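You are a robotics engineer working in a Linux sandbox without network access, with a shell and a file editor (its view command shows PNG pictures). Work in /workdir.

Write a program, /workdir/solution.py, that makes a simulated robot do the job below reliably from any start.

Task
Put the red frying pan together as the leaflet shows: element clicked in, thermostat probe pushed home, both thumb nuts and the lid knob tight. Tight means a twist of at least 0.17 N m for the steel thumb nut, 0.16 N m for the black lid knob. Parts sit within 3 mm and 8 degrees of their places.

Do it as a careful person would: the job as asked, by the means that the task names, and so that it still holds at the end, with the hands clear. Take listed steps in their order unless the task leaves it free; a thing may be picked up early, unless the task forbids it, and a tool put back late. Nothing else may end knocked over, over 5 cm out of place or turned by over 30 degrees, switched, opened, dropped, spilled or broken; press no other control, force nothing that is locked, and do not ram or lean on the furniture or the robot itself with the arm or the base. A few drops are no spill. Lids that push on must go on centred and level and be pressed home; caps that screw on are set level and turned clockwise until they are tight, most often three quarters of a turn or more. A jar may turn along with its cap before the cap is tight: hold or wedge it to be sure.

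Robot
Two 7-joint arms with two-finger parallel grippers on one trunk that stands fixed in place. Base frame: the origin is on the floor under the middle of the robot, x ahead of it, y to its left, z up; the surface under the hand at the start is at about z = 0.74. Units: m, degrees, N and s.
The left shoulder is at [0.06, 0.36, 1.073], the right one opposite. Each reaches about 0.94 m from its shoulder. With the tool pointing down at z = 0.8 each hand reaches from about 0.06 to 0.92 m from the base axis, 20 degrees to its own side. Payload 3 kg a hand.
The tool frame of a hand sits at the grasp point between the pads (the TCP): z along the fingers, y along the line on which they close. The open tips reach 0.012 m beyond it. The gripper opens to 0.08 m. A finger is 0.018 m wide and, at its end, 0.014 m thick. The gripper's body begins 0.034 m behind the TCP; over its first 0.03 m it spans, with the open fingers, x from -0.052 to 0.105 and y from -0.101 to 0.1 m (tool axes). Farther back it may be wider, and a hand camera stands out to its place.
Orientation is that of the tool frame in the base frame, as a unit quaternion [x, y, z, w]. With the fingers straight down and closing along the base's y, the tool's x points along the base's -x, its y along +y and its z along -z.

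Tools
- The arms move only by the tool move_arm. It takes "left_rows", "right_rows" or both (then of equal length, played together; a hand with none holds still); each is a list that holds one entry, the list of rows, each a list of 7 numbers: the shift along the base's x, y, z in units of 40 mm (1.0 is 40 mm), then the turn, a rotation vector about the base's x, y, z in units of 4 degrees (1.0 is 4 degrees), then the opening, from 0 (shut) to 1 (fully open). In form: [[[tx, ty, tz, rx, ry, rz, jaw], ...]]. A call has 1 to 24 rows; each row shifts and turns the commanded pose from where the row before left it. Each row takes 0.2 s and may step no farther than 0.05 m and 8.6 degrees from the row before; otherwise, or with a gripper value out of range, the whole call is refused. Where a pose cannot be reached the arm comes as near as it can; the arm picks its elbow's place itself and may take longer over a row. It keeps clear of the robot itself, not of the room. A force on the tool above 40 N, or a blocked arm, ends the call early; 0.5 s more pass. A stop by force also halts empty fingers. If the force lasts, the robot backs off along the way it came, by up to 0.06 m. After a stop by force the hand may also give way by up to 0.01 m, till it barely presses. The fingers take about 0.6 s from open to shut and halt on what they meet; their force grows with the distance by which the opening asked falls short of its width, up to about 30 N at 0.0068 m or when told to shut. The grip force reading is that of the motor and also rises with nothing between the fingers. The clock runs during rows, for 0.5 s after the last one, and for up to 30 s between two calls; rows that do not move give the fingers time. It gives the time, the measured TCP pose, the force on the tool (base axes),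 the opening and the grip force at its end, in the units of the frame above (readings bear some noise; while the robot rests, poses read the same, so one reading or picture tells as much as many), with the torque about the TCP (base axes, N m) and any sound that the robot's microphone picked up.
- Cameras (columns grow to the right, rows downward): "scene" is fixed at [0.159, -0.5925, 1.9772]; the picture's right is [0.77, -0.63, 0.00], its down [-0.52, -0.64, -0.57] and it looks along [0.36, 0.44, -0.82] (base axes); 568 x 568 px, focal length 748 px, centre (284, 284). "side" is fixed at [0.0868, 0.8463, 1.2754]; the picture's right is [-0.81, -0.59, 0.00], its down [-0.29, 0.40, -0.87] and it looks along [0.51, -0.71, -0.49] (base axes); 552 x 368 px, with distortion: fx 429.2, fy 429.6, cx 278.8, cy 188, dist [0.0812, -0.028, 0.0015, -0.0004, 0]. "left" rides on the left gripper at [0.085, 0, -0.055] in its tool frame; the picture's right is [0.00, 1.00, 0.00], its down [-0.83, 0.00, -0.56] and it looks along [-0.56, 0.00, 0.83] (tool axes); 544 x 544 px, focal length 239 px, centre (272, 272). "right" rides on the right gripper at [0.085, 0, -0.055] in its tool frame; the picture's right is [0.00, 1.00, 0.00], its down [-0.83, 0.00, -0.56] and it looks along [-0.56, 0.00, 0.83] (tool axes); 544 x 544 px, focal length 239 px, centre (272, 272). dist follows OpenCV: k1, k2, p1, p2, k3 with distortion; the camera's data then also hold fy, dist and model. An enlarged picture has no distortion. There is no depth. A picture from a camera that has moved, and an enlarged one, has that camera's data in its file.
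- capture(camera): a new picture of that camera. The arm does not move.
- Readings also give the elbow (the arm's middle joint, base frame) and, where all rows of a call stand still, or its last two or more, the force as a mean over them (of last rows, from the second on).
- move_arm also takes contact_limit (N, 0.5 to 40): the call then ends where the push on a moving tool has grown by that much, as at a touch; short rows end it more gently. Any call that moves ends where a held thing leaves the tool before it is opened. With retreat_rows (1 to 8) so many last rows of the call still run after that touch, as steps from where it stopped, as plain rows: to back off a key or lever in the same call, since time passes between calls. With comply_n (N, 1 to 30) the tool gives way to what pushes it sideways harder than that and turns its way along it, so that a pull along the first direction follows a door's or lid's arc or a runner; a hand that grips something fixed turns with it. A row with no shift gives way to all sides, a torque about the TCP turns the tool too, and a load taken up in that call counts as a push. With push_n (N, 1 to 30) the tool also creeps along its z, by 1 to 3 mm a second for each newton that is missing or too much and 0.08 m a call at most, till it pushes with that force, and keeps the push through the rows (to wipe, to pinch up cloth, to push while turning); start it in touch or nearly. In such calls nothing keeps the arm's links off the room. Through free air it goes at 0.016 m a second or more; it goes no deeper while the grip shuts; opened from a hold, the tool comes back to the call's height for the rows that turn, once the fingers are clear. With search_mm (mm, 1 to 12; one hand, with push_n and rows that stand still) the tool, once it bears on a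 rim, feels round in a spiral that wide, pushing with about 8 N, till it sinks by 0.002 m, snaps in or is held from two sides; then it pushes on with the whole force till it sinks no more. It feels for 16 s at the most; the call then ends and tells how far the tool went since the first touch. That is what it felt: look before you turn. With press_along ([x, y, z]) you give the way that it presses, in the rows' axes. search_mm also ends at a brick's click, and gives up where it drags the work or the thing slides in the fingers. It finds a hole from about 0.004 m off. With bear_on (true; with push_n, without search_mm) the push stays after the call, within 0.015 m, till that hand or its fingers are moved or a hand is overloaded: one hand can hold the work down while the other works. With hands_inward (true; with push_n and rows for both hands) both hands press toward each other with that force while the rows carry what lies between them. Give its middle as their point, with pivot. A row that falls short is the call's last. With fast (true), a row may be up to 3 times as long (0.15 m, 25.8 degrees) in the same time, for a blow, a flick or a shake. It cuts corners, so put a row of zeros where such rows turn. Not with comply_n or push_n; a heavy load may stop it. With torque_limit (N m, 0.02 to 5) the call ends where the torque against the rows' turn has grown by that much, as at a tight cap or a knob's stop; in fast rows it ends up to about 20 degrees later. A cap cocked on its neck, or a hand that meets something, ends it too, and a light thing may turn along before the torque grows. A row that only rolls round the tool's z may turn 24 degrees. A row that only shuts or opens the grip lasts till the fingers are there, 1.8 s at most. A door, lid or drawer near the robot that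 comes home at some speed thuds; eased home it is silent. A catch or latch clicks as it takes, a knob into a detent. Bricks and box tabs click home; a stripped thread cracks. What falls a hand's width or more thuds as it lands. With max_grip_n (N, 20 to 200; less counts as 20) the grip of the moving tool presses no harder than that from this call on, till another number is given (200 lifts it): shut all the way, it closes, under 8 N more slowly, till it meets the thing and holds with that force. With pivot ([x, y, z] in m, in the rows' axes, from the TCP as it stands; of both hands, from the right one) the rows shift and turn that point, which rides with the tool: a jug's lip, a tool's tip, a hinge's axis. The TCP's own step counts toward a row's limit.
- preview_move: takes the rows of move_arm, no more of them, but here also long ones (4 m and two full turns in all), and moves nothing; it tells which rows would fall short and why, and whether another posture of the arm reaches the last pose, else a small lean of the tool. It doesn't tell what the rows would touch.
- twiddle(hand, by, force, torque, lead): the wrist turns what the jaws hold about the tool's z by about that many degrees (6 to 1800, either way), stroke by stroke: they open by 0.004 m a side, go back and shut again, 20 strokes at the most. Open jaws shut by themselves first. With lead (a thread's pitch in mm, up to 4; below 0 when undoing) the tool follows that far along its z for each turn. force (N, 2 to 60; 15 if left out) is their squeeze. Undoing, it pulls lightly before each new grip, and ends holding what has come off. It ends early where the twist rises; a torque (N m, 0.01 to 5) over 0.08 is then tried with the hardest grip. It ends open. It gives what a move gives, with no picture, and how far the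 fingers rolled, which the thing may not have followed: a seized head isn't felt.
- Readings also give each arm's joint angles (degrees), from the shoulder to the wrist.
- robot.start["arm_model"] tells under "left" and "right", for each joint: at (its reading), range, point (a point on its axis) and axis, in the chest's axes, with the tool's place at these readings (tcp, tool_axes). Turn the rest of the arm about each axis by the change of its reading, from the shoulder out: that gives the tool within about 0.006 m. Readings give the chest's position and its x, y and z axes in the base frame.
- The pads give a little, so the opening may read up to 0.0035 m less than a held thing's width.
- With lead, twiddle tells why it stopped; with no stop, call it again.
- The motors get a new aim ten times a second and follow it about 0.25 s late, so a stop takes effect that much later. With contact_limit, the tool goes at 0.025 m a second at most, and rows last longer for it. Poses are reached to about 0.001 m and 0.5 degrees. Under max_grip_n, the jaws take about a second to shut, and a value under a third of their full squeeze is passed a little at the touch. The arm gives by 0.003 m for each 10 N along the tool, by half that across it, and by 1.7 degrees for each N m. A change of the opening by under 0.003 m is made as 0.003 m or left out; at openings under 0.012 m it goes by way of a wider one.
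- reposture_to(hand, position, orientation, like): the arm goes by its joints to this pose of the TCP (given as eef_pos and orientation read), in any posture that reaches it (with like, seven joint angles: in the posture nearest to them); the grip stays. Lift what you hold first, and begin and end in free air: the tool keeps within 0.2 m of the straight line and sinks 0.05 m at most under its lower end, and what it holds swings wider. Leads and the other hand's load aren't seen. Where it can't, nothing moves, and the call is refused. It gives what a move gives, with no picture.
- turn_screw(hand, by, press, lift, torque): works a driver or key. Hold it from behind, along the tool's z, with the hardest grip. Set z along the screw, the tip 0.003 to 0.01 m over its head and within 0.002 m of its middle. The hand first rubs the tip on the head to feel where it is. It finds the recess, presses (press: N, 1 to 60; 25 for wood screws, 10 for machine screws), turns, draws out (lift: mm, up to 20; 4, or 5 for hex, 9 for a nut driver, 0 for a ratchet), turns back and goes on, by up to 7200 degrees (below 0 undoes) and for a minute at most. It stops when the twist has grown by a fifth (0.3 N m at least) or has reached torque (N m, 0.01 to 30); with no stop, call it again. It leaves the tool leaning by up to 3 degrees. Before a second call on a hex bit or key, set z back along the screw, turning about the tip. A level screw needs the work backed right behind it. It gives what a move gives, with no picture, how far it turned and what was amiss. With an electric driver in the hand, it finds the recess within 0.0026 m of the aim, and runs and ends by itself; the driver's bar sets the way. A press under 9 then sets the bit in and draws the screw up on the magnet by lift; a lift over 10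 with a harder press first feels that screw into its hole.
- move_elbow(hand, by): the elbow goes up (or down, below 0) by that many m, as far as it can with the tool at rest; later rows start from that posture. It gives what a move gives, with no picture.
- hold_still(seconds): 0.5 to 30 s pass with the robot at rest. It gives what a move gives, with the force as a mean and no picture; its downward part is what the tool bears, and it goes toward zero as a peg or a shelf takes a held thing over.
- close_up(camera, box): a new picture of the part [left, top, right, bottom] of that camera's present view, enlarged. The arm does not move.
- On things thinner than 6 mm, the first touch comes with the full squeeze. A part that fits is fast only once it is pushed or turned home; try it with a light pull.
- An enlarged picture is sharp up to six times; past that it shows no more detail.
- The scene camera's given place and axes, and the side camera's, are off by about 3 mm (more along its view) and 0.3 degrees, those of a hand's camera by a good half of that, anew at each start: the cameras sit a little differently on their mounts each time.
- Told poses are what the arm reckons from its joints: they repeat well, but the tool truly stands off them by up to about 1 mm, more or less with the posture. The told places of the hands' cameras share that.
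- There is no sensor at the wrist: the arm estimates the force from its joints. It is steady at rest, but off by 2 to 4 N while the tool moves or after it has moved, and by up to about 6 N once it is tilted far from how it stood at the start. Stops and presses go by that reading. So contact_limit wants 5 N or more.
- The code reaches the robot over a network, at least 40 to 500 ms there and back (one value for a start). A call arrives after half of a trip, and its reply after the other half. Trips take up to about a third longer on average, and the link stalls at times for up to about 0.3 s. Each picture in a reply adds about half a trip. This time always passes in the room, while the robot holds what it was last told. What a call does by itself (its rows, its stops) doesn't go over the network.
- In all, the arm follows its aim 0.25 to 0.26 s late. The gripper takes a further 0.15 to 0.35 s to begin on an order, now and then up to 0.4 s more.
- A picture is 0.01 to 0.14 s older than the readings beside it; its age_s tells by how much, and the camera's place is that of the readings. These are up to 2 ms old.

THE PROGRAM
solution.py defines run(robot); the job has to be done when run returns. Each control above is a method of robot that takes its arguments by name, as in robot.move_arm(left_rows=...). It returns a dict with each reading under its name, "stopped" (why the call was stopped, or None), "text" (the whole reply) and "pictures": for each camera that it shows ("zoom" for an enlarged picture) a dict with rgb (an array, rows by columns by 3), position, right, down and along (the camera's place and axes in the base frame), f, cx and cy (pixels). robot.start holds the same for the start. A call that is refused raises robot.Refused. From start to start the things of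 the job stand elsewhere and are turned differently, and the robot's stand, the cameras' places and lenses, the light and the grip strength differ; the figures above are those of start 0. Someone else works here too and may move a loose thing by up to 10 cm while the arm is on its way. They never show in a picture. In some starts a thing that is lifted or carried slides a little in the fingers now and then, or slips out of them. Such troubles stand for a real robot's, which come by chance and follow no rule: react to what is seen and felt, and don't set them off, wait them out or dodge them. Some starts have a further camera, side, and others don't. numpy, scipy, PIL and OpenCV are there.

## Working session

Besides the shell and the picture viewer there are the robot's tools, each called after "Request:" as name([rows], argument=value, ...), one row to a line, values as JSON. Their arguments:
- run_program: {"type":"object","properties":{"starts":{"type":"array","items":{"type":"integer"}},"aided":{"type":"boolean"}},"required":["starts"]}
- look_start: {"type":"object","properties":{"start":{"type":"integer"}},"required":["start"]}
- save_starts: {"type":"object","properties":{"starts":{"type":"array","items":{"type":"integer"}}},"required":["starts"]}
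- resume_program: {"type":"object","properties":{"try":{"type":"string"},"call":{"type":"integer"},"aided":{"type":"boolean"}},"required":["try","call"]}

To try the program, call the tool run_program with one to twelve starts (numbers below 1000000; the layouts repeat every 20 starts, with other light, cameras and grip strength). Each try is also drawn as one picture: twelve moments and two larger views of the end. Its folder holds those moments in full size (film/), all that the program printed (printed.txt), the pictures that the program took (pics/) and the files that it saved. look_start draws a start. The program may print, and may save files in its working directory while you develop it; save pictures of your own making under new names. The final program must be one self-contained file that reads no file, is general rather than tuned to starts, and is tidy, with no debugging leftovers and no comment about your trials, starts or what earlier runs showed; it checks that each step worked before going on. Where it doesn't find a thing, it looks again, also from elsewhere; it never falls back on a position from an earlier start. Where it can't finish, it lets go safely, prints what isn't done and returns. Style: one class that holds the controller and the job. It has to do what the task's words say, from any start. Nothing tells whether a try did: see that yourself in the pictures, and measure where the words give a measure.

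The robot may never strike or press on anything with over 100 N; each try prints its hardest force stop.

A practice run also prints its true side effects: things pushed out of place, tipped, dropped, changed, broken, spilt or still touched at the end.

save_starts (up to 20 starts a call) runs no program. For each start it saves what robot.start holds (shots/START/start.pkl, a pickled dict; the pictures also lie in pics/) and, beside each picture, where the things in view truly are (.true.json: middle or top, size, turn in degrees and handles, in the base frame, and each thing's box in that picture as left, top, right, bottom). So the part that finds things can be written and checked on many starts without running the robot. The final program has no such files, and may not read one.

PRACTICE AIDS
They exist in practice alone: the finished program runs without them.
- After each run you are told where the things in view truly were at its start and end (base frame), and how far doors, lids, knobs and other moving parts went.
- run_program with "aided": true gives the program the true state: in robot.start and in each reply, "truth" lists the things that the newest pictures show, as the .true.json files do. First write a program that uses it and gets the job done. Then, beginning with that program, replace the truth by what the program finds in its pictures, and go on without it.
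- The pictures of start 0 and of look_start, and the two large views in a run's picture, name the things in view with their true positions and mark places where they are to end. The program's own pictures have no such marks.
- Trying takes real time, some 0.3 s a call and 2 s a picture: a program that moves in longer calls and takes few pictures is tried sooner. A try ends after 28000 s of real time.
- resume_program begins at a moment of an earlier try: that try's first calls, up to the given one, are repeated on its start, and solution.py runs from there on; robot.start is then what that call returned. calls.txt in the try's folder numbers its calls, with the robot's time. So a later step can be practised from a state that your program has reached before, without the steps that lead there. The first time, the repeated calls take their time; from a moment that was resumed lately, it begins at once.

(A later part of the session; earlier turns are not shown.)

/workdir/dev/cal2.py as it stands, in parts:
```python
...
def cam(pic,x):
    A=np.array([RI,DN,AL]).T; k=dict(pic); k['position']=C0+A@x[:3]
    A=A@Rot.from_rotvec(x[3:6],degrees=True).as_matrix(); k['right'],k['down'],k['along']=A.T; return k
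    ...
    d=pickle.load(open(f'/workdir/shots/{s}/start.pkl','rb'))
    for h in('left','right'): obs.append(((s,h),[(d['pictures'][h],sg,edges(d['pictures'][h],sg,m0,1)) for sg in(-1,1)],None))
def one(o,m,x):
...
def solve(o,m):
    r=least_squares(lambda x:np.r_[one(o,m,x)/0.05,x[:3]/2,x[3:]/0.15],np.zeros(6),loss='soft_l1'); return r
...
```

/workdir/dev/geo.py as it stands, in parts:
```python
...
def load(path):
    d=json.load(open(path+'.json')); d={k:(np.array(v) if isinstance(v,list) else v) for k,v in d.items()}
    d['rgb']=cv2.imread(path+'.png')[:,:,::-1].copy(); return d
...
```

```bash
mkdir -p /workdir/src; cd /workdir; cat > src/a_head.py <<'E'
"""Puts the red frying pan together with two arms. Lengths are in mm, angles in degrees.

Each part is found in the hand cameras by its outline, measured again once it is in the
fingers, set in place by touch and checked before the next step of the leaflet begins.
"""
from types import SimpleNamespace

import cv2
import numpy as np
from scipy.spatial import ConvexHull, cKDTree
from scipy.spatial.transform import Rotation

HANDS = ("left", "right")
SIDE = {"left": 1.0, "right": -1.0}
TABLE = 740.0
TRAY_FLOOR = 4.0
FINGERTIP = 12.0
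FULL_OPENING = 80.0


# ---------------------------------------------------------------- geometry

def frame(x=0.0, y=0.0, z=0.0, yaw=0.0):
    """A level 4x4 pose."""
    pose = turned([0.0, 0.0, yaw])
    pose[:3, 3] = x, y, z
    return pose


def turned(rotation_vector):
    pose = np.eye(4)
    pose[:3, :3] = Rotation.from_rotvec(rotation_vector, degrees=True).as_matrix()
    return pose


def inverse(pose):
    return np.linalg.inv(pose)


def apply(pose, points):
    return np.asarray(points, float) @ pose[:3, :3].T + pose[:3, 3]


def shifted(pose, shift):
    """The pose moved along the base axes."""
    return frame(*shift) @ pose


def rotation_between(start, end):
    return Rotation.from_matrix(end[:3, :3] @ start[:3, :3].T).as_rotvec(degrees=True)


def yaw_of(pose):
    """The turn about the vertical, read from the y axis so that a tool and a part agree."""
    return float(np.degrees(np.arctan2(-pose[0, 1], pose[1, 1])))


def tilt_of(pose):
    return float(np.degrees(np.arccos(min(1.0, abs(pose[2, 2])))))


def levelled(pose):
    return frame(*pose[:3, 3], yaw_of(pose))


def wrap(angle, period=360.0):
    return (angle + period / 2) % period - period / 2


def unit(vectors):
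    return vectors / (np.linalg.norm(vectors, axis=-1, keepdims=True) + 1e-12)


def norm(vector):
    return float(np.linalg.norm(vector))


DOWN = turned([0.0, 180.0, 0.0])
CAMERA_MOUNT = frame(85.0, 0.0, -55.0) @ turned([0.0, -34.22, 0.0]) @ frame(yaw=90.0)
CAMERA_F, CAMERA_SIZE = 239.4, 544


# ---------------------------------------------------------------- shapes of the parts
# An edge is a table of samples: place, direction, and the change of colour across it,
# from its left to its right (for a closed outline: from inside to outside).

LIGHTER = np.ones(3) / np.sqrt(3.0)
DARKER = -LIGHTER
REDDER = np.array([1.0, -1.4, 0.4]) / np.sqrt(3.12)
ANY = np.zeros(3)


def line(start, end, change=ANY, spacing=1.5):
    start, end = np.array(start, float), np.array(end, float)
    count = max(3, int(norm(end - start) / spacing))
    places = start + ((np.arange(count) + 0.5) / count)[:, None] * (end - start)
    return np.hstack([places, np.tile(np.r_[unit(end - start), change], (count, 1))])


def ring(radius, z, change=ANY, centre=(0.0, 0.0)):
    angles = np.linspace(0.0, 2 * np.pi, int(np.clip(4 * radius, 24, 120)), endpoint=False)
    cos, sin, zero = np.cos(angles), np.sin(angles), np.zeros(len(angles))
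    return np.c_[centre[0] + radius * cos, centre[1] + radius * sin, zero + z,
                 -sin, cos, zero, np.tile(change, (len(angles), 1))]


def rectangle(x0, x1, y0, y1, z, change=ANY, corner=0.7, spacing=1.5):
    return np.vstack([line((x0 + corner, y0, z), (x1 - corner, y0, z), change, spacing),
                      line((x1, y0 + corner, z), (x1, y1 - corner, z), change, spacing),
                      line((x1 - corner, y1, z), (x0 + corner, y1, z), change, spacing),
                      line((x0, y1 - corner, z), (x0, y0 + corner, z), change, spacing)])


def moved(edges, pose):
    return np.c_[apply(pose, edges[:, :3]), edges[:, 3:6] @ pose[:3, :3].T, edges[:, 6:]]


def both_ends(edges):
    return np.vstack([edges, moved(edges, frame(yaw=180.0))])


def block(x0, x1, y0, y1, z0, z1, fillet=0.0):
    """The corners of a box, with rounded edges if asked."""
    corners = np.array([[x, y, z] for x in (x0 + fillet, x1 - fillet) for y in (y0 + fillet, y1 - fillet)
                        for z in (z0 + fillet, z1 - fillet)])
    if not fillet:
        return corners
    ball = unit(np.mgrid[-2:3, -2:3, -2:3].reshape(3, -1).T.astype(float))
    points = (corners[:, None] + fillet * ball).reshape(-1, 3)
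    return points[ConvexHull(points).vertices]


def lathe(profile, centre=(0.0, 0.0)):
    """The corners of a turned body, from (radius, height) pairs."""
    return np.vstack([ring(radius, z, centre=centre)[:, :3] for radius, z in profile])


def disc(inner, outer, z, centre=(0.0, 0.0)):
    points = patch(-outer, outer, -outer, outer, z)
    radii = np.hypot(points[:, 0], points[:, 1])
    return points[(radii >= inner) & (radii <= outer)] + [*centre, 0.0]


def patch(x0, x1, y0, y1, z):
    x, y = np.meshgrid(np.linspace(x0, x1, int((x1 - x0) / 1.5) + 2), np.linspace(y0, y1, int((y1 - y0) / 1.5) + 2))
    return np.c_[x.ravel(), y.ravel(), np.full(x.size, float(z))]


def mirrored(points):
    return np.vstack([points, points * [-1.0, 1.0, 1.0]])


def shape(edges, solids=(), sketch=(), period=0.0, middle=(0.0, 0.0, 0.0), radius=20.0, grid=2.0, least=0.55):
    """What a thing looks like.

    edges are fixed on it; solids are convex dark bodies whose silhouettes count as edges;
    sketch lists (channel, weight, samples) for the coarse search; period is the turn after
    which it looks the same (0: round); least is the share of the edges that has to be seen.
    """
    return SimpleNamespace(edges=np.vstack(edges) if len(edges) else np.zeros((0, 9)), solids=solids, sketch=sketch,
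                           period=period, middle=np.array(middle, float), radius=radius, grid=grid, least=least)


STUD_X = 112.0
SOCKET_EDGES = [rectangle(-13, 13, -13, 13, 43, DARKER), rectangle(-8.4, 8.4, -5.4, 5.4, 43, LIGHTER)]
TONGUE = block(-24, 24, -169, -86, 20, 26, 1.5)
PORT = block(-20, 20, -118, -92, 26, 55)
TONGUE_SKETCH = [("dark", 0.25, patch(-20, 20, -165, -125, 26)), ("dark", -0.25, mirrored(patch(30, 40, -165, -125, 26)))]
PAN_RIM = [ring(83.5, 45, LIGHTER), ring(86.5, 45, -REDDER)]
LUG_EDGES = np.vstack([line((92, -14, 26), (124, -14, 26)), line((125, -13, 26), (125, 13, 26)),
                       line((124, 14, 26), (92, 14, 26))])
HANDLE_LOOP = [(16, -24), (38, -24), (44.5, -21.5), (47.5, -14), (47.5, 14), (44.5, 21.5), (38, 24), (16, 24)]
LID_RIM = [ring(87.5, 11), ring(78.1, 11)]
LID_HUB = lathe([(14, 22), (14, 39), (13, 40)])
KNOB_HEAD = lathe([(18, 14), (20, 16), (20, 27), (19.1, 29.1), (17, 30)])
PROBE_BODY = block(-22, 22, -26, 26, 0, 28, 4.0)

SHAPES = {
    "tray": shape([rectangle(-135, 135, -175, 175, 12, ANY, 18.0, 8.0)],
                  sketch=[("pale", 0.5, rectangle(-129, 129, -169, 169, 10, spacing=3.0)),
                          ("pale", -0.5, rectangle(-143, 143, -183, 183, 10, spacing=3.0))],
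                  period=180.0, radius=225.0, grid=4.0, least=0.4),
    "stand": shape([*SOCKET_EDGES, ring(74, 57, LIGHTER)], [lathe([(92, 24), (92, 65)]), TONGUE],
                   [("dark", 0.25, disc(76, 90, 62)), ("dark", -0.25, disc(108, 116, 45)), *TONGUE_SKETCH],
                   360.0, (0, -35, 45), 135.0, 3.0),
    "socket": shape(SOCKET_EDGES, middle=(0, 0, 43), radius=22.0, least=0.7),
    "dish": shape([ring(65.9, 17), ring(62.8, 17, LIGHTER), ring(57.1, 3, DARKER), ring(19.5, 3)],
                  sketch=[("edge", 0.4, ring(64, 17)), ("edge", 0.3, ring(57, 3)), ("edge", 0.3, ring(19.5, 3))],
                  middle=(0, 0, 10), radius=70.0),
    "element": shape([rectangle(-13, 13, -10, 10, 23), ring(49.3, 17, LIGHTER), ring(42.3, 17, DARKER),
                      both_ends(line((16, -3, 17), (40, -3, 17), LIGHTER)),
                      both_ends(line((40, 3, 17), (16, 3, 17), LIGHTER))],
                     sketch=[("dark", 0.3, disc(44, 48, 17)), ("dark", -0.15, disc(54, 58, 17)),
                             ("dark", -0.15, disc(33, 38, 17)), ("dark", 0.2, mirrored(patch(17, 40, -1, 1, 17))),
                             ("dark", -0.2, patch(-10, 10, -8, 8, 23))],
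                     period=180.0, middle=(0, 0, 18), radius=53.0),
    "pan": shape([*PAN_RIM, both_ends(LUG_EDGES)],
                 sketch=[("red", 0.4, disc(84, 86, 45)), ("dark", 0.15, disc(70, 80, 45)),
                         ("red", -0.15, disc(70, 80, 45)), ("edge", 0.3, both_ends(LUG_EDGES))],
                 period=180.0, middle=(0, 0, 40), radius=130.0),
    "handle": shape([ring(3.8, 24.5, LIGHTER), rectangle(-16, 16, -20, 20, 24.5),
                     line((41, 12, 13), (41, -12, 13), LIGHTER), line((54, -12, 13), (54, 12, 13), LIGHTER),
                     line((20, -30.5, 13), (36, -30.5, 13), LIGHTER), line((36, 30.5, 13), (20, 30.5, 13), LIGHTER)],
                    sketch=[("dark", 0.25, patch(-13, 13, -17, 17, 24)),
                            ("dark", 0.25, np.vstack([line((*a, 14), (*b, 14))
                                                      for a, b in zip(HANDLE_LOOP, HANDLE_LOOP[1:])])),
                            ("dark", -0.25, patch(26, 35, -10, 10, 14)),
                            ("dark", -0.25, rectangle(-25, 61, -36, 36, 14, corner=8.0))],
                    period=360.0, middle=(19, 0, 18), radius=45.0),
    "nut": shape([ring(11.75, 14), ring(3.3, 14, LIGHTER)],
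                 sketch=[("light", 0.5, disc(6, 9.5, 14)), ("light", -0.5, disc(0, 2, 14)),
                         ("edge", 0.5, ring(12, 14)), ("warm", -0.4, disc(5, 10, 14)), ("warm", 0.4, disc(16, 20, 14))],
                 middle=(0, 0, 10), radius=16.0, grid=1.0, least=0.7),
    "lid": shape(LID_RIM, [LID_HUB],
                 [("edge", 0.25, ring(87.5, 11)), ("edge", 0.25, ring(78, 11)),
                  ("dark", 0.25, disc(5, 12, 38)), ("dark", -0.25, disc(26, 40, 30))],
                 middle=(0, 0, 20), radius=92.0),
    "knob": shape([], [KNOB_HEAD], [("dark", 0.5, disc(0, 18, 24)), ("dark", -0.5, disc(25, 29, 24))],
                  middle=(0, 0, 20), radius=25.0, least=0.7),
    "probe": shape([ring(17, 34), line((3.5, 29, 15), (3.5, 46, 15)), line((-3.5, 46, 15), (-3.5, 29, 15))],
                   [PROBE_BODY],
                   [("dark", 0.3, rectangle(-18, 18, -22, 22, 22, corner=2.0)), ("dark", 0.2, disc(0, 16, 30)),
                    ("dark", -0.5, rectangle(-29, 29, -33, 33, 15, corner=2.0)),
                    ("edge", 0.25, np.vstack([line((x, 30, 15), (x, 46, 15)) for x in (-3.5, 3.5)]))],
                   360.0, (0, 8, 20), 45.0),
}

# Seams of the finger pad on the tool's +y side at full opening; they locate the camera on its mount.
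PAD_EDGES = np.vstack([line((8.75, 49.5, 6.5), (8.75, 49.5, -5.0), LIGHTER, 0.6),
                       line((6.5, 45.5, -9.0), (-6.5, 45.5, -9.0), LIGHTER, 0.6),
                       line((8.75, 41.0, 9.4), (8.75, 47.0, 9.4), LIGHTER, 0.6)])

E
cat > src/c_vision.py <<'E'
    # ------------------------------------------------------------ pictures

    def make_view(self, hand, picture):
        """A picture with its camera's calibrated pose and the pose of the tool that took it."""
        told = np.eye(4)
        axes = np.array([picture["right"], picture["down"], picture["along"]], float).T
        told[:3, :3] = Rotation.from_matrix(axes).as_matrix()
        told[:3, 3] = 1000.0 * np.asarray(picture["position"])
        tool = told @ inverse(CAMERA_MOUNT)
        rgb = np.asarray(picture["rgb"], np.float32)
        blur = 0.6 if picture["f"] < 1.5 * CAMERA_F else 1.0
        return SimpleNamespace(hand=hand, rgb=rgb, tone=cv2.GaussianBlur(np.sqrt(rgb + 4.0), (0, 0), blur),
                               tool=tool, camera=tool @ self.mount[hand], opening=self.opening(hand),
                               f=picture["f"], centre=np.array([picture["cx"], picture["cy"]]) - 0.5)

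    def capture(self, hand):
        return self.make_view(hand, self.robot.capture(camera=hand)["pictures"][hand])

    def close_up(self, hand, point, radius):
        """An enlarged picture of a ball around the point, or None if that is out of view."""
        local = apply(inverse(self.tool(hand) @ self.mount[hand]), point)
        if local[2] < 20.0:
            return None
        middle = CAMERA_SIZE / 2 + CAMERA_F * local[:2] / local[2]
        if middle.min() < 0 or middle.max() > CAMERA_SIZE:
            return None
        size = int(np.clip(2.1 * radius * CAMERA_F * norm(local) / local[2] ** 2, 92, CAMERA_SIZE))
        if size > 0.85 * CAMERA_SIZE:
            return self.capture(hand)
        left, top = (int(np.clip(value - size / 2, 0, CAMERA_SIZE - size)) for value in middle)
        reply = self.robot.close_up(camera=hand, box=[left, top, left + size, top + size])
        return self.make_view(hand, reply["pictures"]["zoom"])

    @staticmethod
    def project(view, points):
        local = apply(inverse(view.camera), points)
        return view.centre + view.f * local[..., :2] / np.maximum(local[..., 2:], 1.0)

    def visible(self, view, points):
        """Which points lie in the picture and are not behind the hand's own fingers or body."""
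        pixels = self.project(view, points)
        seen = ((pixels > 3) & (pixels < np.array(view.rgb.shape[1::-1]) - 4)).all(axis=-1)
        eye = self.mount[view.hand][:3, 3]
        rays = apply(inverse(view.tool), points) - eye
        seen &= rays[..., 2] > -0.29 * rays[..., 0]
        for x in (10.0, 0.0, -10.0):
            share = (x - eye[0]) / np.minimum(rays[..., 0], -1e-6)
            across = np.abs(eye[1] + share * rays[..., 1]) - view.opening / 2
            depth = eye[2] + share * rays[..., 2]
            seen &= ~((share < 1.0) & (depth < 10.5) & (across > -2.0) & (across < 15.0 + np.maximum(0.0, -0.6 * depth)))
        return seen

    @staticmethod
    def sample(image, pixels):
        pixels = pixels.astype(np.float32)
        return cv2.remap(image, pixels[..., 0], pixels[..., 1], cv2.INTER_LINEAR, borderMode=cv2.BORDER_REPLICATE)

    # ------------------------------------------------------------ fitting a shape to a picture

    def edges_in_view(self, view, form, pose):
        """The shape's edges and silhouettes in the base frame, as far as the view can show them."""
        groups, hulls = [moved(form.edges, pose)], []
        for solid in form.solids:
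            corners = apply(pose, solid)
            pixels = self.project(view, corners)
            hull = ConvexHull(pixels)
            loop = corners[np.r_[hull.vertices[::-1], hull.vertices[-1]]]
            run = np.r_[0.0, np.cumsum(np.linalg.norm(np.diff(loop, axis=0), axis=1))]
            stops = (np.arange(100) + 0.5) / 100 * run[-1]
            places = np.stack([np.interp(stops, run, loop[:, axis]) for axis in range(3)], axis=1)
            directions = unit(np.diff(loop, axis=0))[np.searchsorted(run, stops) - 1]
            groups.append(np.c_[places, directions, np.tile(LIGHTER, (len(stops), 1))])
            hulls.append(hull.equations)
        for index, sides in enumerate(hulls, 1):
            for other in set(range(1, len(groups))) - {index}:
                pixels = self.project(view, groups[other][:, :3])
                groups[other] = groups[other][(pixels @ sides[:, :2].T + sides[:, 2]).max(axis=1) > 2.0]
        edges = np.vstack(groups)
        return edges[self.visible(view, edges[:, :3])], len(edges)

    def match_edges(self, view, edges, reach):
        """Searches across each edge. Gives its normal, the way to the step found, its strength and the pixel size."""
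        rays = view.camera[:3, 3] - edges[:, :3]
        normals = unit(np.cross(edges[:, 3:6], rays))
        pixel = float(np.median(np.linalg.norm(rays, axis=1))) / view.f
        reach = max(reach, 1.5 * pixel)
        half = int(reach / (0.5 * pixel)) + 3
        offsets = 0.5 * pixel * np.arange(-half, half + 1)
        across = edges[:, None, :3] + offsets[:, None] * normals[:, None]
        profile = sum(self.sample(view.tone, self.project(view, across + slide * pixel * edges[:, None, 3:6]))
                      for slide in (-1.5, 0.0, 1.5)) / 3
        steps = profile[:, 4:] - profile[:, :-4]
        offsets = offsets[2:-2]
        strength = np.where(edges[:, 6:].any(axis=1)[:, None], np.einsum("ijk,ik->ij", steps, edges[:, 6:]),
                            np.linalg.norm(steps, axis=2))
        before, at, after = strength[:, :-2], strength[:, 1:-1], strength[:, 2:]
        peaks = np.where((at >= before) & (at > after), np.maximum(at, 0.0), 0.0)
        best = (peaks * np.exp(-0.7 * (offsets[1:-1] / reach) ** 2)).argmax(axis=1)
        pick = np.arange(len(edges)), best
        bend = np.minimum(before[pick] - 2 * at[pick] + after[pick], -1e-6)
        ways = offsets[best + 1] + 0.5 * pixel * np.clip(0.5 * (before[pick] - after[pick]) / bend, -0.5, 0.5)
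        return normals, ways, peaks[pick], pixel

    def fit(self, view, form, pose, reach=5.0, rise=2.0, lean=0.3):
        """Moves the shape until its edges lie on those of the picture.

        rise and lean say how far its height and its tilt may be off. Gives the pose and the
        share of its edges that the picture confirms.
        """
        first = pose
        spread = np.array([30.0, 30.0, rise, *np.radians([lean, lean, 30.0 if form.period else 0.01])])
        support = 0.0
        for scale in (1.0, 1.0, 0.6, 0.35, 0.2, 0.12):
            edges, total = self.edges_in_view(view, form, pose)
            if len(edges) < 0.3 * total:
                return first, 0.0
            window = max(scale * reach, 0.5)
            normals, ways, strength, pixel = self.match_edges(view, edges, window)
            pivot = apply(pose, form.middle)
            rows = np.c_[normals, np.cross(edges[:, :3] - pivot, normals)]
            trust = np.clip(strength / 1.2, 0.0, 1.0) * 40.0 / len(edges) / max(0.5 * pixel, 0.15 * window) ** 2
            drift = np.r_[pivot - apply(first, form.middle), np.radians(rotation_between(first, pose))]
            step = np.zeros(6)
            for width in (0.8, 0.5, 0.3, 0.3):
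                weights = trust / (1.0 + ((ways - rows @ step) / max(width * window, 0.6 * pixel)) ** 2) ** 2
                step = np.linalg.solve(rows.T @ (weights[:, None] * rows) + np.diag(spread ** -2.0),
                                       rows.T @ (weights * ways) - drift / spread ** 2)
            pose = frame(*(pivot + step[:3])) @ turned(np.degrees(step[3:])) @ frame(*-pivot) @ pose
            agree = (np.abs(ways - rows @ step) < max(0.8 * pixel, 0.4)) & (strength > 0.45)
            support = agree.sum() / max(len(edges), 0.6 * total)
        return pose, support

    def calibrate(self, hand):
        """Finds where the camera really sits on its mount from the seams of the open finger pads."""
        pads = [PAD_EDGES * [1, -1, 1, -1, 1, -1, 1, 1, 1], PAD_EDGES]
        self.mount[hand] = CAMERA_MOUNT
        views = [self.close_up(hand, apply(self.tool(hand), pad[:, :3].mean(axis=0)), 17.0) for pad in pads]
        found = []
        for view, pad in zip(views, pads):
            view.camera = CAMERA_MOUNT
            pixels = self.project(view, pad[:, :3])
            normals = unit(np.cross(pad[:, 3:6], CAMERA_MOUNT[:3, 3] - pad[:, :3]))
            across = 2.0 * unit(self.project(view, pad[:, :3] + 0.1 * normals) - pixels)
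            slides = np.mgrid[-90:91:2, -90:91:2].reshape(2, -1).T
            grey, places = view.tone.mean(axis=2), pixels + slides[:, None]
            steps = self.sample(grey, places + across) - self.sample(grey, places - across)
            slide = slides[np.clip(steps, -1.0, 1.0).sum(axis=1).argmax()]
            depth = apply(inverse(CAMERA_MOUNT), pad[:, :3])[:, 2:]
            rough = pad.copy()
            rough[:, :3] += (slide * depth / view.f) @ CAMERA_MOUNT[:3, :2].T
            normals, ways, strength, _ = self.match_edges(view, rough, 0.5)
            seen = rough[:, :3] + ways[:, None] * normals
            normals = unit(np.cross(pad[:, 3:6], CAMERA_MOUNT[:3, 3] - seen))
            found.append(np.c_[normals, np.cross(pad[:, :3], normals), ((seen - pad[:, :3]) * normals).sum(axis=1),
                               np.clip(strength, 0.0, 1.0)])
        found = np.vstack(found)
        rows, ways, trust = found[:, :6], found[:, 6], found[:, 7] * 20.0 / len(found) / 0.08 ** 2
        prior = np.diag(np.r_[3.0, 3.0, 3.0, np.radians([0.12, 0.12, 0.12])] ** -2.0)
        step = np.zeros(6)
        for width in (20.0, 1.0, 0.3, 0.15, 0.1):
            weights = trust / (1.0 + ((ways - rows @ step) / width) ** 2)
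            step = np.linalg.solve(rows.T @ (weights[:, None] * rows) + prior, rows.T @ (weights * ways))
        if np.median(np.abs(ways - rows @ step)) > 0.15:
            return False
        self.mount[hand] = inverse(frame(*step[:3]) @ turned(np.degrees(step[3:]))) @ CAMERA_MOUNT
        return True

    # ------------------------------------------------------------ searching a picture

    @staticmethod
    def channels(view):
        """Pictures of how dark, red, pale, warm and light each pixel is, against the view's usual light."""
        rgb = cv2.GaussianBlur(view.rgb, (0, 0), 0.6) + 8.0
        red, green, blue = np.moveaxis(rgb, 2, 0)
        usual = np.percentile(red[:int(0.6 * len(red))], 60)
        warmth = np.log(red / blue)
        wood = np.percentile(warmth[:int(0.6 * len(red))], 85)
        return {"dark": np.clip((0.68 - red / usual) / 0.12, -1.0, 1.0),
                "red": np.clip((red - 2 * green + blue) / (red + green + blue) / 0.1 - 1.0, -1.0, 1.0),
                "pale": np.clip((0.62 * wood - warmth) / 0.12, -1.0, 1.0) * (red > 0.6 * usual),
                "warm": np.clip(warmth / 0.25, -1.0, 3.0),
                "light": np.log(green / usual) / 0.4,
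                "edge": view.tone}

    def plan_view(self, view, image, channel, xs, ys, z):
        """The channel as it lies on a level plane; edges come as the cosine and sine of twice their direction."""
        points = np.stack([*np.meshgrid(xs, ys), np.full((len(ys), len(xs)), z)], axis=-1)
        seen = self.visible(view, points)
        flat = self.sample(image, self.project(view, points))
        if channel != "edge":
            return [(flat * seen).astype(np.float32)]
        scale = 0.25 * 2.0 / (xs[1] - xs[0])
        along_x, along_y = (cv2.Sobel(flat, -1, dx, 1 - dx, scale=scale) for dx in (1, 0))
        xx, yy, xy = ((a * b).sum(axis=2) for a, b in ((along_x, along_x), (along_y, along_y), (along_x, along_y)))
        size = (xx + yy + 0.6) / np.maximum(seen, 1e-6)
        return [cv2.GaussianBlur((part / size).astype(np.float32), (0, 0), 0.6) for part in (yy - xx, -2 * xy)]

    def candidates(self, view, form, floor, area, count):
        """The best places for the shape within area = (x0, x1, y0, y1), standing at the height floor."""
        grid, margin = form.grid, form.radius + norm(form.middle[:2]) + 10.0
        half = int(margin / grid) + 1
        xs, ys = (np.arange(low - half * grid, high + half * grid, grid) for low, high in (area[:2], area[2:]))
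        channels = self.channels(view)
        layers = [(self.plan_view(view, channels[channel], channel, xs, ys, floor + samples[0, 2]), weight, samples)
                  for channel, weight, samples in form.sketch]
        turns = max(1, int(np.radians(form.period) * form.radius / (3.0 * grid)))
        best, best_yaw = np.full((len(ys), len(xs)), -9.0, np.float32), np.zeros((len(ys), len(xs)))
        for yaw in np.arange(turns) * form.period / turns:
            score = 0.0
            for maps, weight, samples in layers:
                cells = np.round(apply(frame(yaw=yaw), samples[:, :3])[:, :2] / grid).astype(int) + half
                factors = [1.0]
                if len(maps) == 2:
                    doubled = 2 * (np.arctan2(samples[:, 4], samples[:, 3]) + np.radians(yaw))
                    factors = [np.cos(doubled), np.sin(doubled)]
                for flat, factor in zip(maps, factors):
                    kernel = np.zeros((2 * half + 1, 2 * half + 1), np.float32)
                    np.add.at(kernel, (cells[:, 1], cells[:, 0]), factor * weight / len(samples))
                    score = score + cv2.filter2D(flat, -1, kernel, borderType=cv2.BORDER_CONSTANT)
            best_yaw[score > best] = yaw
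            best = np.maximum(best, score)
        best, found = best[half:-half, half:-half].copy(), []
        for _ in range(count):
            row, column = np.unravel_index(best.argmax(), best.shape)
            found.append((float(best[row, column]),
                          frame(xs[column + half], ys[row + half], floor, best_yaw[row + half, column + half])))
            cv2.circle(best, (int(column), int(row)), int(0.9 * form.radius / grid), -9.0, -1)
        return found

E
cat > dev/offline.py <<'E'
import sys,pickle,time,numpy as np,cv2
src=open('/workdir/src/a_head.py').read()+'''
class V:
    def __init__(s): s.mount={h:CAMERA_MOUNT for h in HANDS}; s.w=80.0
    def opening(s,h): return s.w
'''+open('/workdir/src/c_vision.py').read()
exec(compile(src,'src','exec'))
np.set_printoptions(precision=2,suppress=True,linewidth=170)
NAMES={'stand':'stand','dish':'reflector','element':'element','pan':'red pan','handle':'handle','nut':'nut','lid':'glass','knob':'knob','probe':'probe','tray':'tray'}
OFF={'stand':(0,37.5),'handle':(-19,0),'probe':(0,-11.5)}
def true_pose(kind,t):
    z=t['foot_top_z'][0]*1000+(2 if kind=='handle' else 0)
    return frame(t['centre'][0]*1000,t['centre'][1]*1000,z,t['yaw'])@frame(*OFF.get(kind,(0,0)))
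def calib(v,h,pics):
    it=iter(pics); v.close_up=lambda *a:v.make_view(h,next(it)); v.tool=lambda h:np.eye(4); ok=v.calibrate(h); del v.close_up; return ok
def draw(v,view,form,pose,k=1.0,gain=0.7):
    im=cv2.resize((255*(view.rgb[:,:,::-1]/255)**gain).astype(np.uint8),None,fx=k,fy=k,interpolation=cv2.INTER_CUBIC)
    e,_=v.edges_in_view(view,form,pose)
    if len(e):
        n,w,s,px=v.match_edges(view,e,0.6)
        for (u,x),ww,ss in zip((v.project(view,e[:,:3])+0.5)*k-0.5,w,s):
            cv2.circle(im,(int(u*8),int(x*8)),8,(0,255,0) if abs(ww)<max(.8*px,.4) and ss>.45 else (0,0,255),-1,cv2.LINE_AA,3)
    return im
def grid(ims,cols,out):
    ims=list(ims)
    while len(ims)%cols: ims.append(ims[0]*0)
    cv2.imwrite(out,np.vstack([np.hstack(ims[i:i+cols]) for i in range(0,len(ims),cols)]))
def load_sv(s):
    import glob; return pickle.load(open(glob.glob(f'/workdir/runs/00[78]_start{s}/sv.pkl')[0],'rb'))
E
cat > dev/t_survey.py <<'E'
from offline import *
kinds=sys.argv[1].split(','); starts=eval(sys.argv[2]) if len(sys.argv)>2 else range(20,40)
R={k:[] for k in kinds}; F={k:[] for k in kinds}; T={k:0 for k in kinds}
for s in starts:
    data,truth=load_sv(s); v=V()
    for i,e in enumerate(data):
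        h=e['h']
        if 'fingers' in e:
            if not calib(v,h,e['fingers']): print('calib failed',s,h)
        view=v.make_view(h,e['pic']); c=view.camera[:3,3]
        area=(c[0]-170,c[0]+240,c[1]-340,c[1]+340)
        for k in kinds:
            f=SHAPES[k]; t0=time.time(); cs=v.candidates(view,f,TABLE+(0 if k in('stand','tray') else 3),area,3); T[k]+=time.time()-t0
            tp=[true_pose(k,t) for t in truth if NAMES[k] in t['name']]
            hit=set()
            for sc,p in cs:
                d=[norm((p-q)[:2,3]) for q in tp]; j=int(np.argmin(d)) if d else 0
                q,sup=v.fit(view,f,p,reach=6,rise=2,lean=0.1)
                if d and d[j]<12:
                    hit.add(j); R[k].append((s,i,sc,sup,d[j],*(q-tp[j])[:3,3],wrap(yaw_of(q)-yaw_of(tp[j]),f.period) if f.period else 0))
                else: F[k].append((s,i,sc,sup,*p[:2,3]))
            for j,q in enumerate(tp):
                m=apply(q,f.middle)
                if j not in hit and area[0]+20<m[0]<area[1]-20 and area[2]+20<m[1]<area[3]-20: print('miss',k,s,i,q[:2,3],[round(x[0],2) for x in cs])
for k in kinds:
    r=np.array(R[k]); f=np.array(F[k]); print('==',k,len(r),'t',round(T[k]/len(starts)/4,2)); print(' pct 0/10/50/90/100 of score,sup,d0,dx,dy,dz,dyaw'); print(np.percentile(r[:,2:],[0,10,50,90,100],axis=0).T)
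    print(' false by score',f[np.argsort(-f[:,2])[:3]].tolist().__repr__()[:0],f[np.argsort(-f[:,2])[:3]].round(2).tolist(),' by sup',f[np.argsort(-f[:,3])[:3]].round(2).tolist())
E
cd dev; time python3 t_survey.py stand,dish,element,pan,handle,nut,lid,knob,probe,tray "range(20,26)"
```

```text
miss probe 20 2 [ 572.09 -228.75] [0.71, 0.67, 0.59]
miss nut 20 3 [ 785. -112.] [2.12, 1.41, 1.38]
miss knob 20 3 [ 521. -357.] [0.91, 0.85, 0.78]
miss stand 21 2 [530.22 132.29] [0.62, 0.45, 0.44]
miss stand 22 1 [575.46 100.44] [0.6, 0.4, 0.37]
miss stand 22 2 [575.46 100.44] [0.49, 0.48, 0.45]
miss nut 22 3 [ 772. -148.] [2.35, 2.18, 1.86]
miss stand 23 0 [630.04  62.13] [0.51, 0.35, 0.32]
miss stand 23 1 [630.04  62.13] [0.58, 0.37, 0.34]
miss stand 23 3 [630.04  62.13] [0.73, 0.42, 0.41]
miss stand 24 0 [457.35  40.51] [0.65, 0.42, 0.39]
calib failed 24 right
calib failed 25 left
calib failed 25 right
== stand 9 t 1.22
 pct 0/10/50/90/100 of score,sup,d0,dx,dy,dz,dyaw
[[ 0.47  0.57  0.68  0.87  0.9 ]
 [ 0.34  0.37  0.78  0.9   0.92]
 [ 1.31  3.48  5.22  9.59 10.21]
 [-0.48  1.43  3.58  7.85  8.45]
 [-1.74 -0.68  0.99  2.78  5.55]
 [-3.58 -2.7  -0.68  0.98  1.7 ]
 [-5.35 -3.6  -0.2   2.65  3.74]]
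 false by score  [[23.0, 3.0, 0.73, 0.89, 642.4, 65.62], [24.0, 0.0, 0.65, 0.33, 464.74, 51.5], [21.0, 2.0, 0.62, 0.33, 526.2, 114.06]]  by sup [[23.0, 3.0, 0.73, 0.89, 642.4, 65.62], [23.0, 1.0, 0.58, 0.35, 639.04, 77.15], [24.0, 0.0, 0.65, 0.33, 464.74, 51.5]]
== dish 8 t 0.08
 pct 0/10/50/90/100 of score,sup,d0,dx,dy,dz,dyaw
[[ 0.67  0.67  0.69  0.74  0.77]
 [ 0.68  0.78  0.87  0.97  1.  ]
 [ 2.7   3.55  6.01  8.89 10.16]
 [-1.02  2.26  6.13  7.65  8.29]
 [-1.4  -1.35 -0.2   1.56  2.17]
 [-3.37 -3.01 -0.4   0.96  1.88]
 [ 0.    0.    0.    0.    0.  ]]
 false by score  [[23.0, 3.0, 0.43, 0.26, 637.4, -320.38], [24.0, 3.0, 0.42, 0.24, 582.2, -304.3], [22.0, 3.0, 0.39, 0.29, 695.1, -306.34]]  by sup [[24.0, 3.0, 0.2, 0.37, 894.2, 129.7], [23.0, 3.0, 0.27, 0.33, 841.4, -12.38], [24.0, 1.0, 0.19, 0.32, 822.44, 62.8]]
== element 9 t 0.54
 pct 0/10/50/90/100 of score,sup,d0,dx,dy,dz,dyaw
[[ 0.43  0.43  0.77  0.83  0.84]
 [ 0.33  0.36  0.52  0.61  0.65]
 [ 2.7   3.69  6.75 10.34 10.83]
 [-1.83  3.01  5.11  7.78  9.49]
 [-4.18 -4.05 -1.41  0.02  0.45]
 [-3.4  -3.08 -2.06 -1.35 -1.11]
 [-0.78 -0.6  -0.06  0.51  0.91]]
 false by score  [[22.0, 3.0, 0.43, 0.29, 495.1, -304.34], [22.0, 2.0, 0.42, 0.23, 526.73, -307.46], [22.0, 3.0, 0.41, 0.19, 535.1, -136.34]]  by sup [[21.0, 1.0, 0.32, 0.32, 795.51, 299.44], [21.0, 3.0, 0.29, 0.31, 868.5, 91.16], [23.0, 3.0, 0.38, 0.31, 857.4, 111.62]]
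== pan 10 t 1.74
 pct 0/10/50/90/100 of score,sup,d0,dx,dy,dz,dyaw
[[ 0.27  0.54  0.64  0.7   0.75]
 [ 0.85  0.85  0.92  0.97  0.98]
 [ 1.92  3.57  6.08  7.72  7.89]
 [-1.08 -0.68  6.43  7.53  7.53]
 [-1.59 -1.26  0.3   2.07  2.47]
 [-5.68 -2.78 -1.38  0.63  1.13]
 [-1.02 -0.57 -0.1   0.25  0.26]]
 false by score  [[23.0, 1.0, 0.08, 0.29, 527.04, 54.15], [22.0, 1.0, 0.07, 0.29, 540.88, -11.5], [21.0, 1.0, 0.07, 0.36, 501.51, 21.44]]  by sup [[21.0, 1.0, 0.07, 0.36, 501.51, 21.44], [23.0, 3.0, 0.01, 0.34, 521.4, -6.38], [23.0, 2.0, 0.02, 0.33, 642.8, 44.53]]
== handle 15 t 0.79
 pct 0/10/50/90/100 of score,sup,d0,dx,dy,dz,dyaw
[[ 0.86  0.88  0.93  0.94  0.96]
 [ 0.34  0.51  0.61  0.67  0.73]
 [ 2.27  3.19  6.13 11.05 11.85]
 [-6.45 -2.02  2.9   6.39  7.68]
 [-1.67 -0.64  2.07  5.29  6.05]
 [-2.18 -1.4  -0.77  0.11  0.27]
 [-5.76 -1.08 -0.19  6.37 10.4 ]]
 false by score  [[23.0, 3.0, 0.86, 0.56, 529.4, -158.38], [22.0, 3.0, 0.81, 0.4, 505.1, -144.34], [25.0, 3.0, 0.63, 0.33, 870.1, 127.6]]  by sup [[23.0, 3.0, 0.86, 0.56, 529.4, -158.38], [20.0, 0.0, 0.43, 0.49, 671.22, -10.39], [23.0, 0.0, 0.49, 0.46, 520.74, 84.26]]
== nut 16 t 0.27
 pct 0/10/50/90/100 of score,sup,d0,dx,dy,dz,dyaw
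[[ 1.26  1.37  2.38  3.09  3.18]
 [ 0.63  0.91  1.    1.    1.  ]
 [ 0.73  1.25  5.36  7.01  9.51]
 [-2.53  0.06  4.12  7.11  7.37]
 [-1.53 -0.93  0.35  3.7   5.8 ]
 [-2.55 -2.03  2.05  2.77  3.26]
 [ 0.    0.    0.    0.    0.  ]]
 false by score  [[23.0, 3.0, 2.65, 0.34, 518.4, -161.38], [22.0, 3.0, 2.35, 0.77, 571.1, 126.66], [22.0, 3.0, 2.18, 0.34, 570.1, -149.34]]  by sup [[21.0, 3.0, 2.15, 0.8, 529.5, 150.16], [23.0, 2.0, 1.8, 0.8, 651.8, 76.53], [22.0, 3.0, 2.35, 0.77, 571.1, 126.66]]
== lid 10 t 0.09
 pct 0/10/50/90/100 of score,sup,d0,dx,dy,dz,dyaw
[[ 0.78  0.79  0.83  0.88  0.88]
 [ 0.91  0.94  0.97  1.    1.  ]
 [ 1.51  1.69  5.15  6.9   7.58]
 [-1.08 -0.3   4.28  7.65  8.98]
 [-2.06 -1.37 -0.58  0.89  2.99]
 [-9.71 -7.06 -5.47 -3.65 -2.34]
 [ 0.    0.    0.    0.    0.  ]]
 false by score  [[24.0, 2.0, 0.59, 0.29, 426.2, -328.5], [22.0, 2.0, 0.57, 0.27, 514.73, -327.46], [20.0, 3.0, 0.51, 0.22, 585.84, -222.76]]  by sup [[22.0, 1.0, 0.34, 0.46, 708.88, 374.5], [24.0, 1.0, 0.33, 0.43, 606.44, 374.8], [21.0, 3.0, 0.36, 0.33, 782.5, 167.16]]
== knob 7 t 0.03
 pct 0/10/50/90/100 of score,sup,d0,dx,dy,dz,dyaw
[[ 0.8   0.83  0.95  0.98  0.99]
 [ 0.59  0.66  0.93  0.99  1.  ]
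 [ 3.75  5.2   6.5   8.8   9.43]
 [-0.43  0.07  5.18  6.18  7.03]
 [-2.93 -1.83  0.13  2.65  3.29]
 [-3.74 -3.59 -3.21 -1.05  1.98]
 [ 0.    0.    0.    0.    0.  ]]
 false by score  [[20.0, 3.0, 0.91, 0.57, 533.84, -350.76], [25.0, 2.0, 0.86, 0.53, 420.7, -117.4], [20.0, 3.0, 0.85, 0.56, 627.84, -100.76]]  by sup [[23.0, 3.0, 0.57, 0.62, 495.4, -276.38], [20.0, 3.0, 0.91, 0.57, 533.84, -350.76], [24.0, 2.0, 0.83, 0.56, 468.2, -150.5]]
== probe 7 t 0.92
 pct 0/10/50/90/100 of score,sup,d0,dx,dy,dz,dyaw
[[ 0.82  0.82  0.91  1.04  1.05]
 [ 0.67  0.69  0.79  0.83  0.86]
 [ 3.02  3.32  5.67  8.7   9.95]
 [-0.71  0.06  5.    6.66  7.58]
 [-2.5  -1.26  0.77  3.44  4.11]
 [-2.53 -2.41 -2.13 -1.48 -1.16]
 [-2.45 -2.39 -1.01  1.68  1.88]]
 false by score  [[23.0, 2.0, 0.9, 0.46, 454.8, -383.47], [21.0, 2.0, 0.87, 0.39, 371.2, -323.94], [25.0, 2.0, 0.87, 0.39, 310.7, -321.4]]  by sup [[25.0, 0.0, 0.53, 0.53, 509.9, 186.7], [20.0, 2.0, 0.71, 0.51, 530.84, -348.49], [22.0, 3.0, 0.82, 0.47, 507.1, -330.34]]
== tray 21 t 0.33
 pct 0/10/50/90/100 of score,sup,d0,dx,dy,dz,dyaw
[[ 0.55  0.58  0.89  0.97  0.99]
 [ 0.87  0.9   0.96  0.99  1.  ]
 [ 0.87  2.    6.31  9.77 10.23]
 [-0.94  0.02  5.35  7.46  7.86]
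 [-2.42 -1.09  0.34  2.34  5.71]
 [-4.72 -3.37  0.48  4.06  6.41]
 [-0.72 -0.2  -0.05  0.21  0.3 ]]
 false by score  [[21.0, 1.0, 0.52, 0.91, 511.51, 445.44], [21.0, 3.0, 0.48, 0.85, 894.5, 153.16], [21.0, 1.0, 0.47, 0.45, 903.51, 285.44]]  by sup [[21.0, 1.0, 0.52, 0.91, 511.51, 445.44], [21.0, 3.0, 0.48, 0.85, 894.5, 153.16], [25.0, 1.0, 0.37, 0.78, 514.3, 385.6]]
real	2m30.454s
user	2m29.842s
sys	0m1.200s
```

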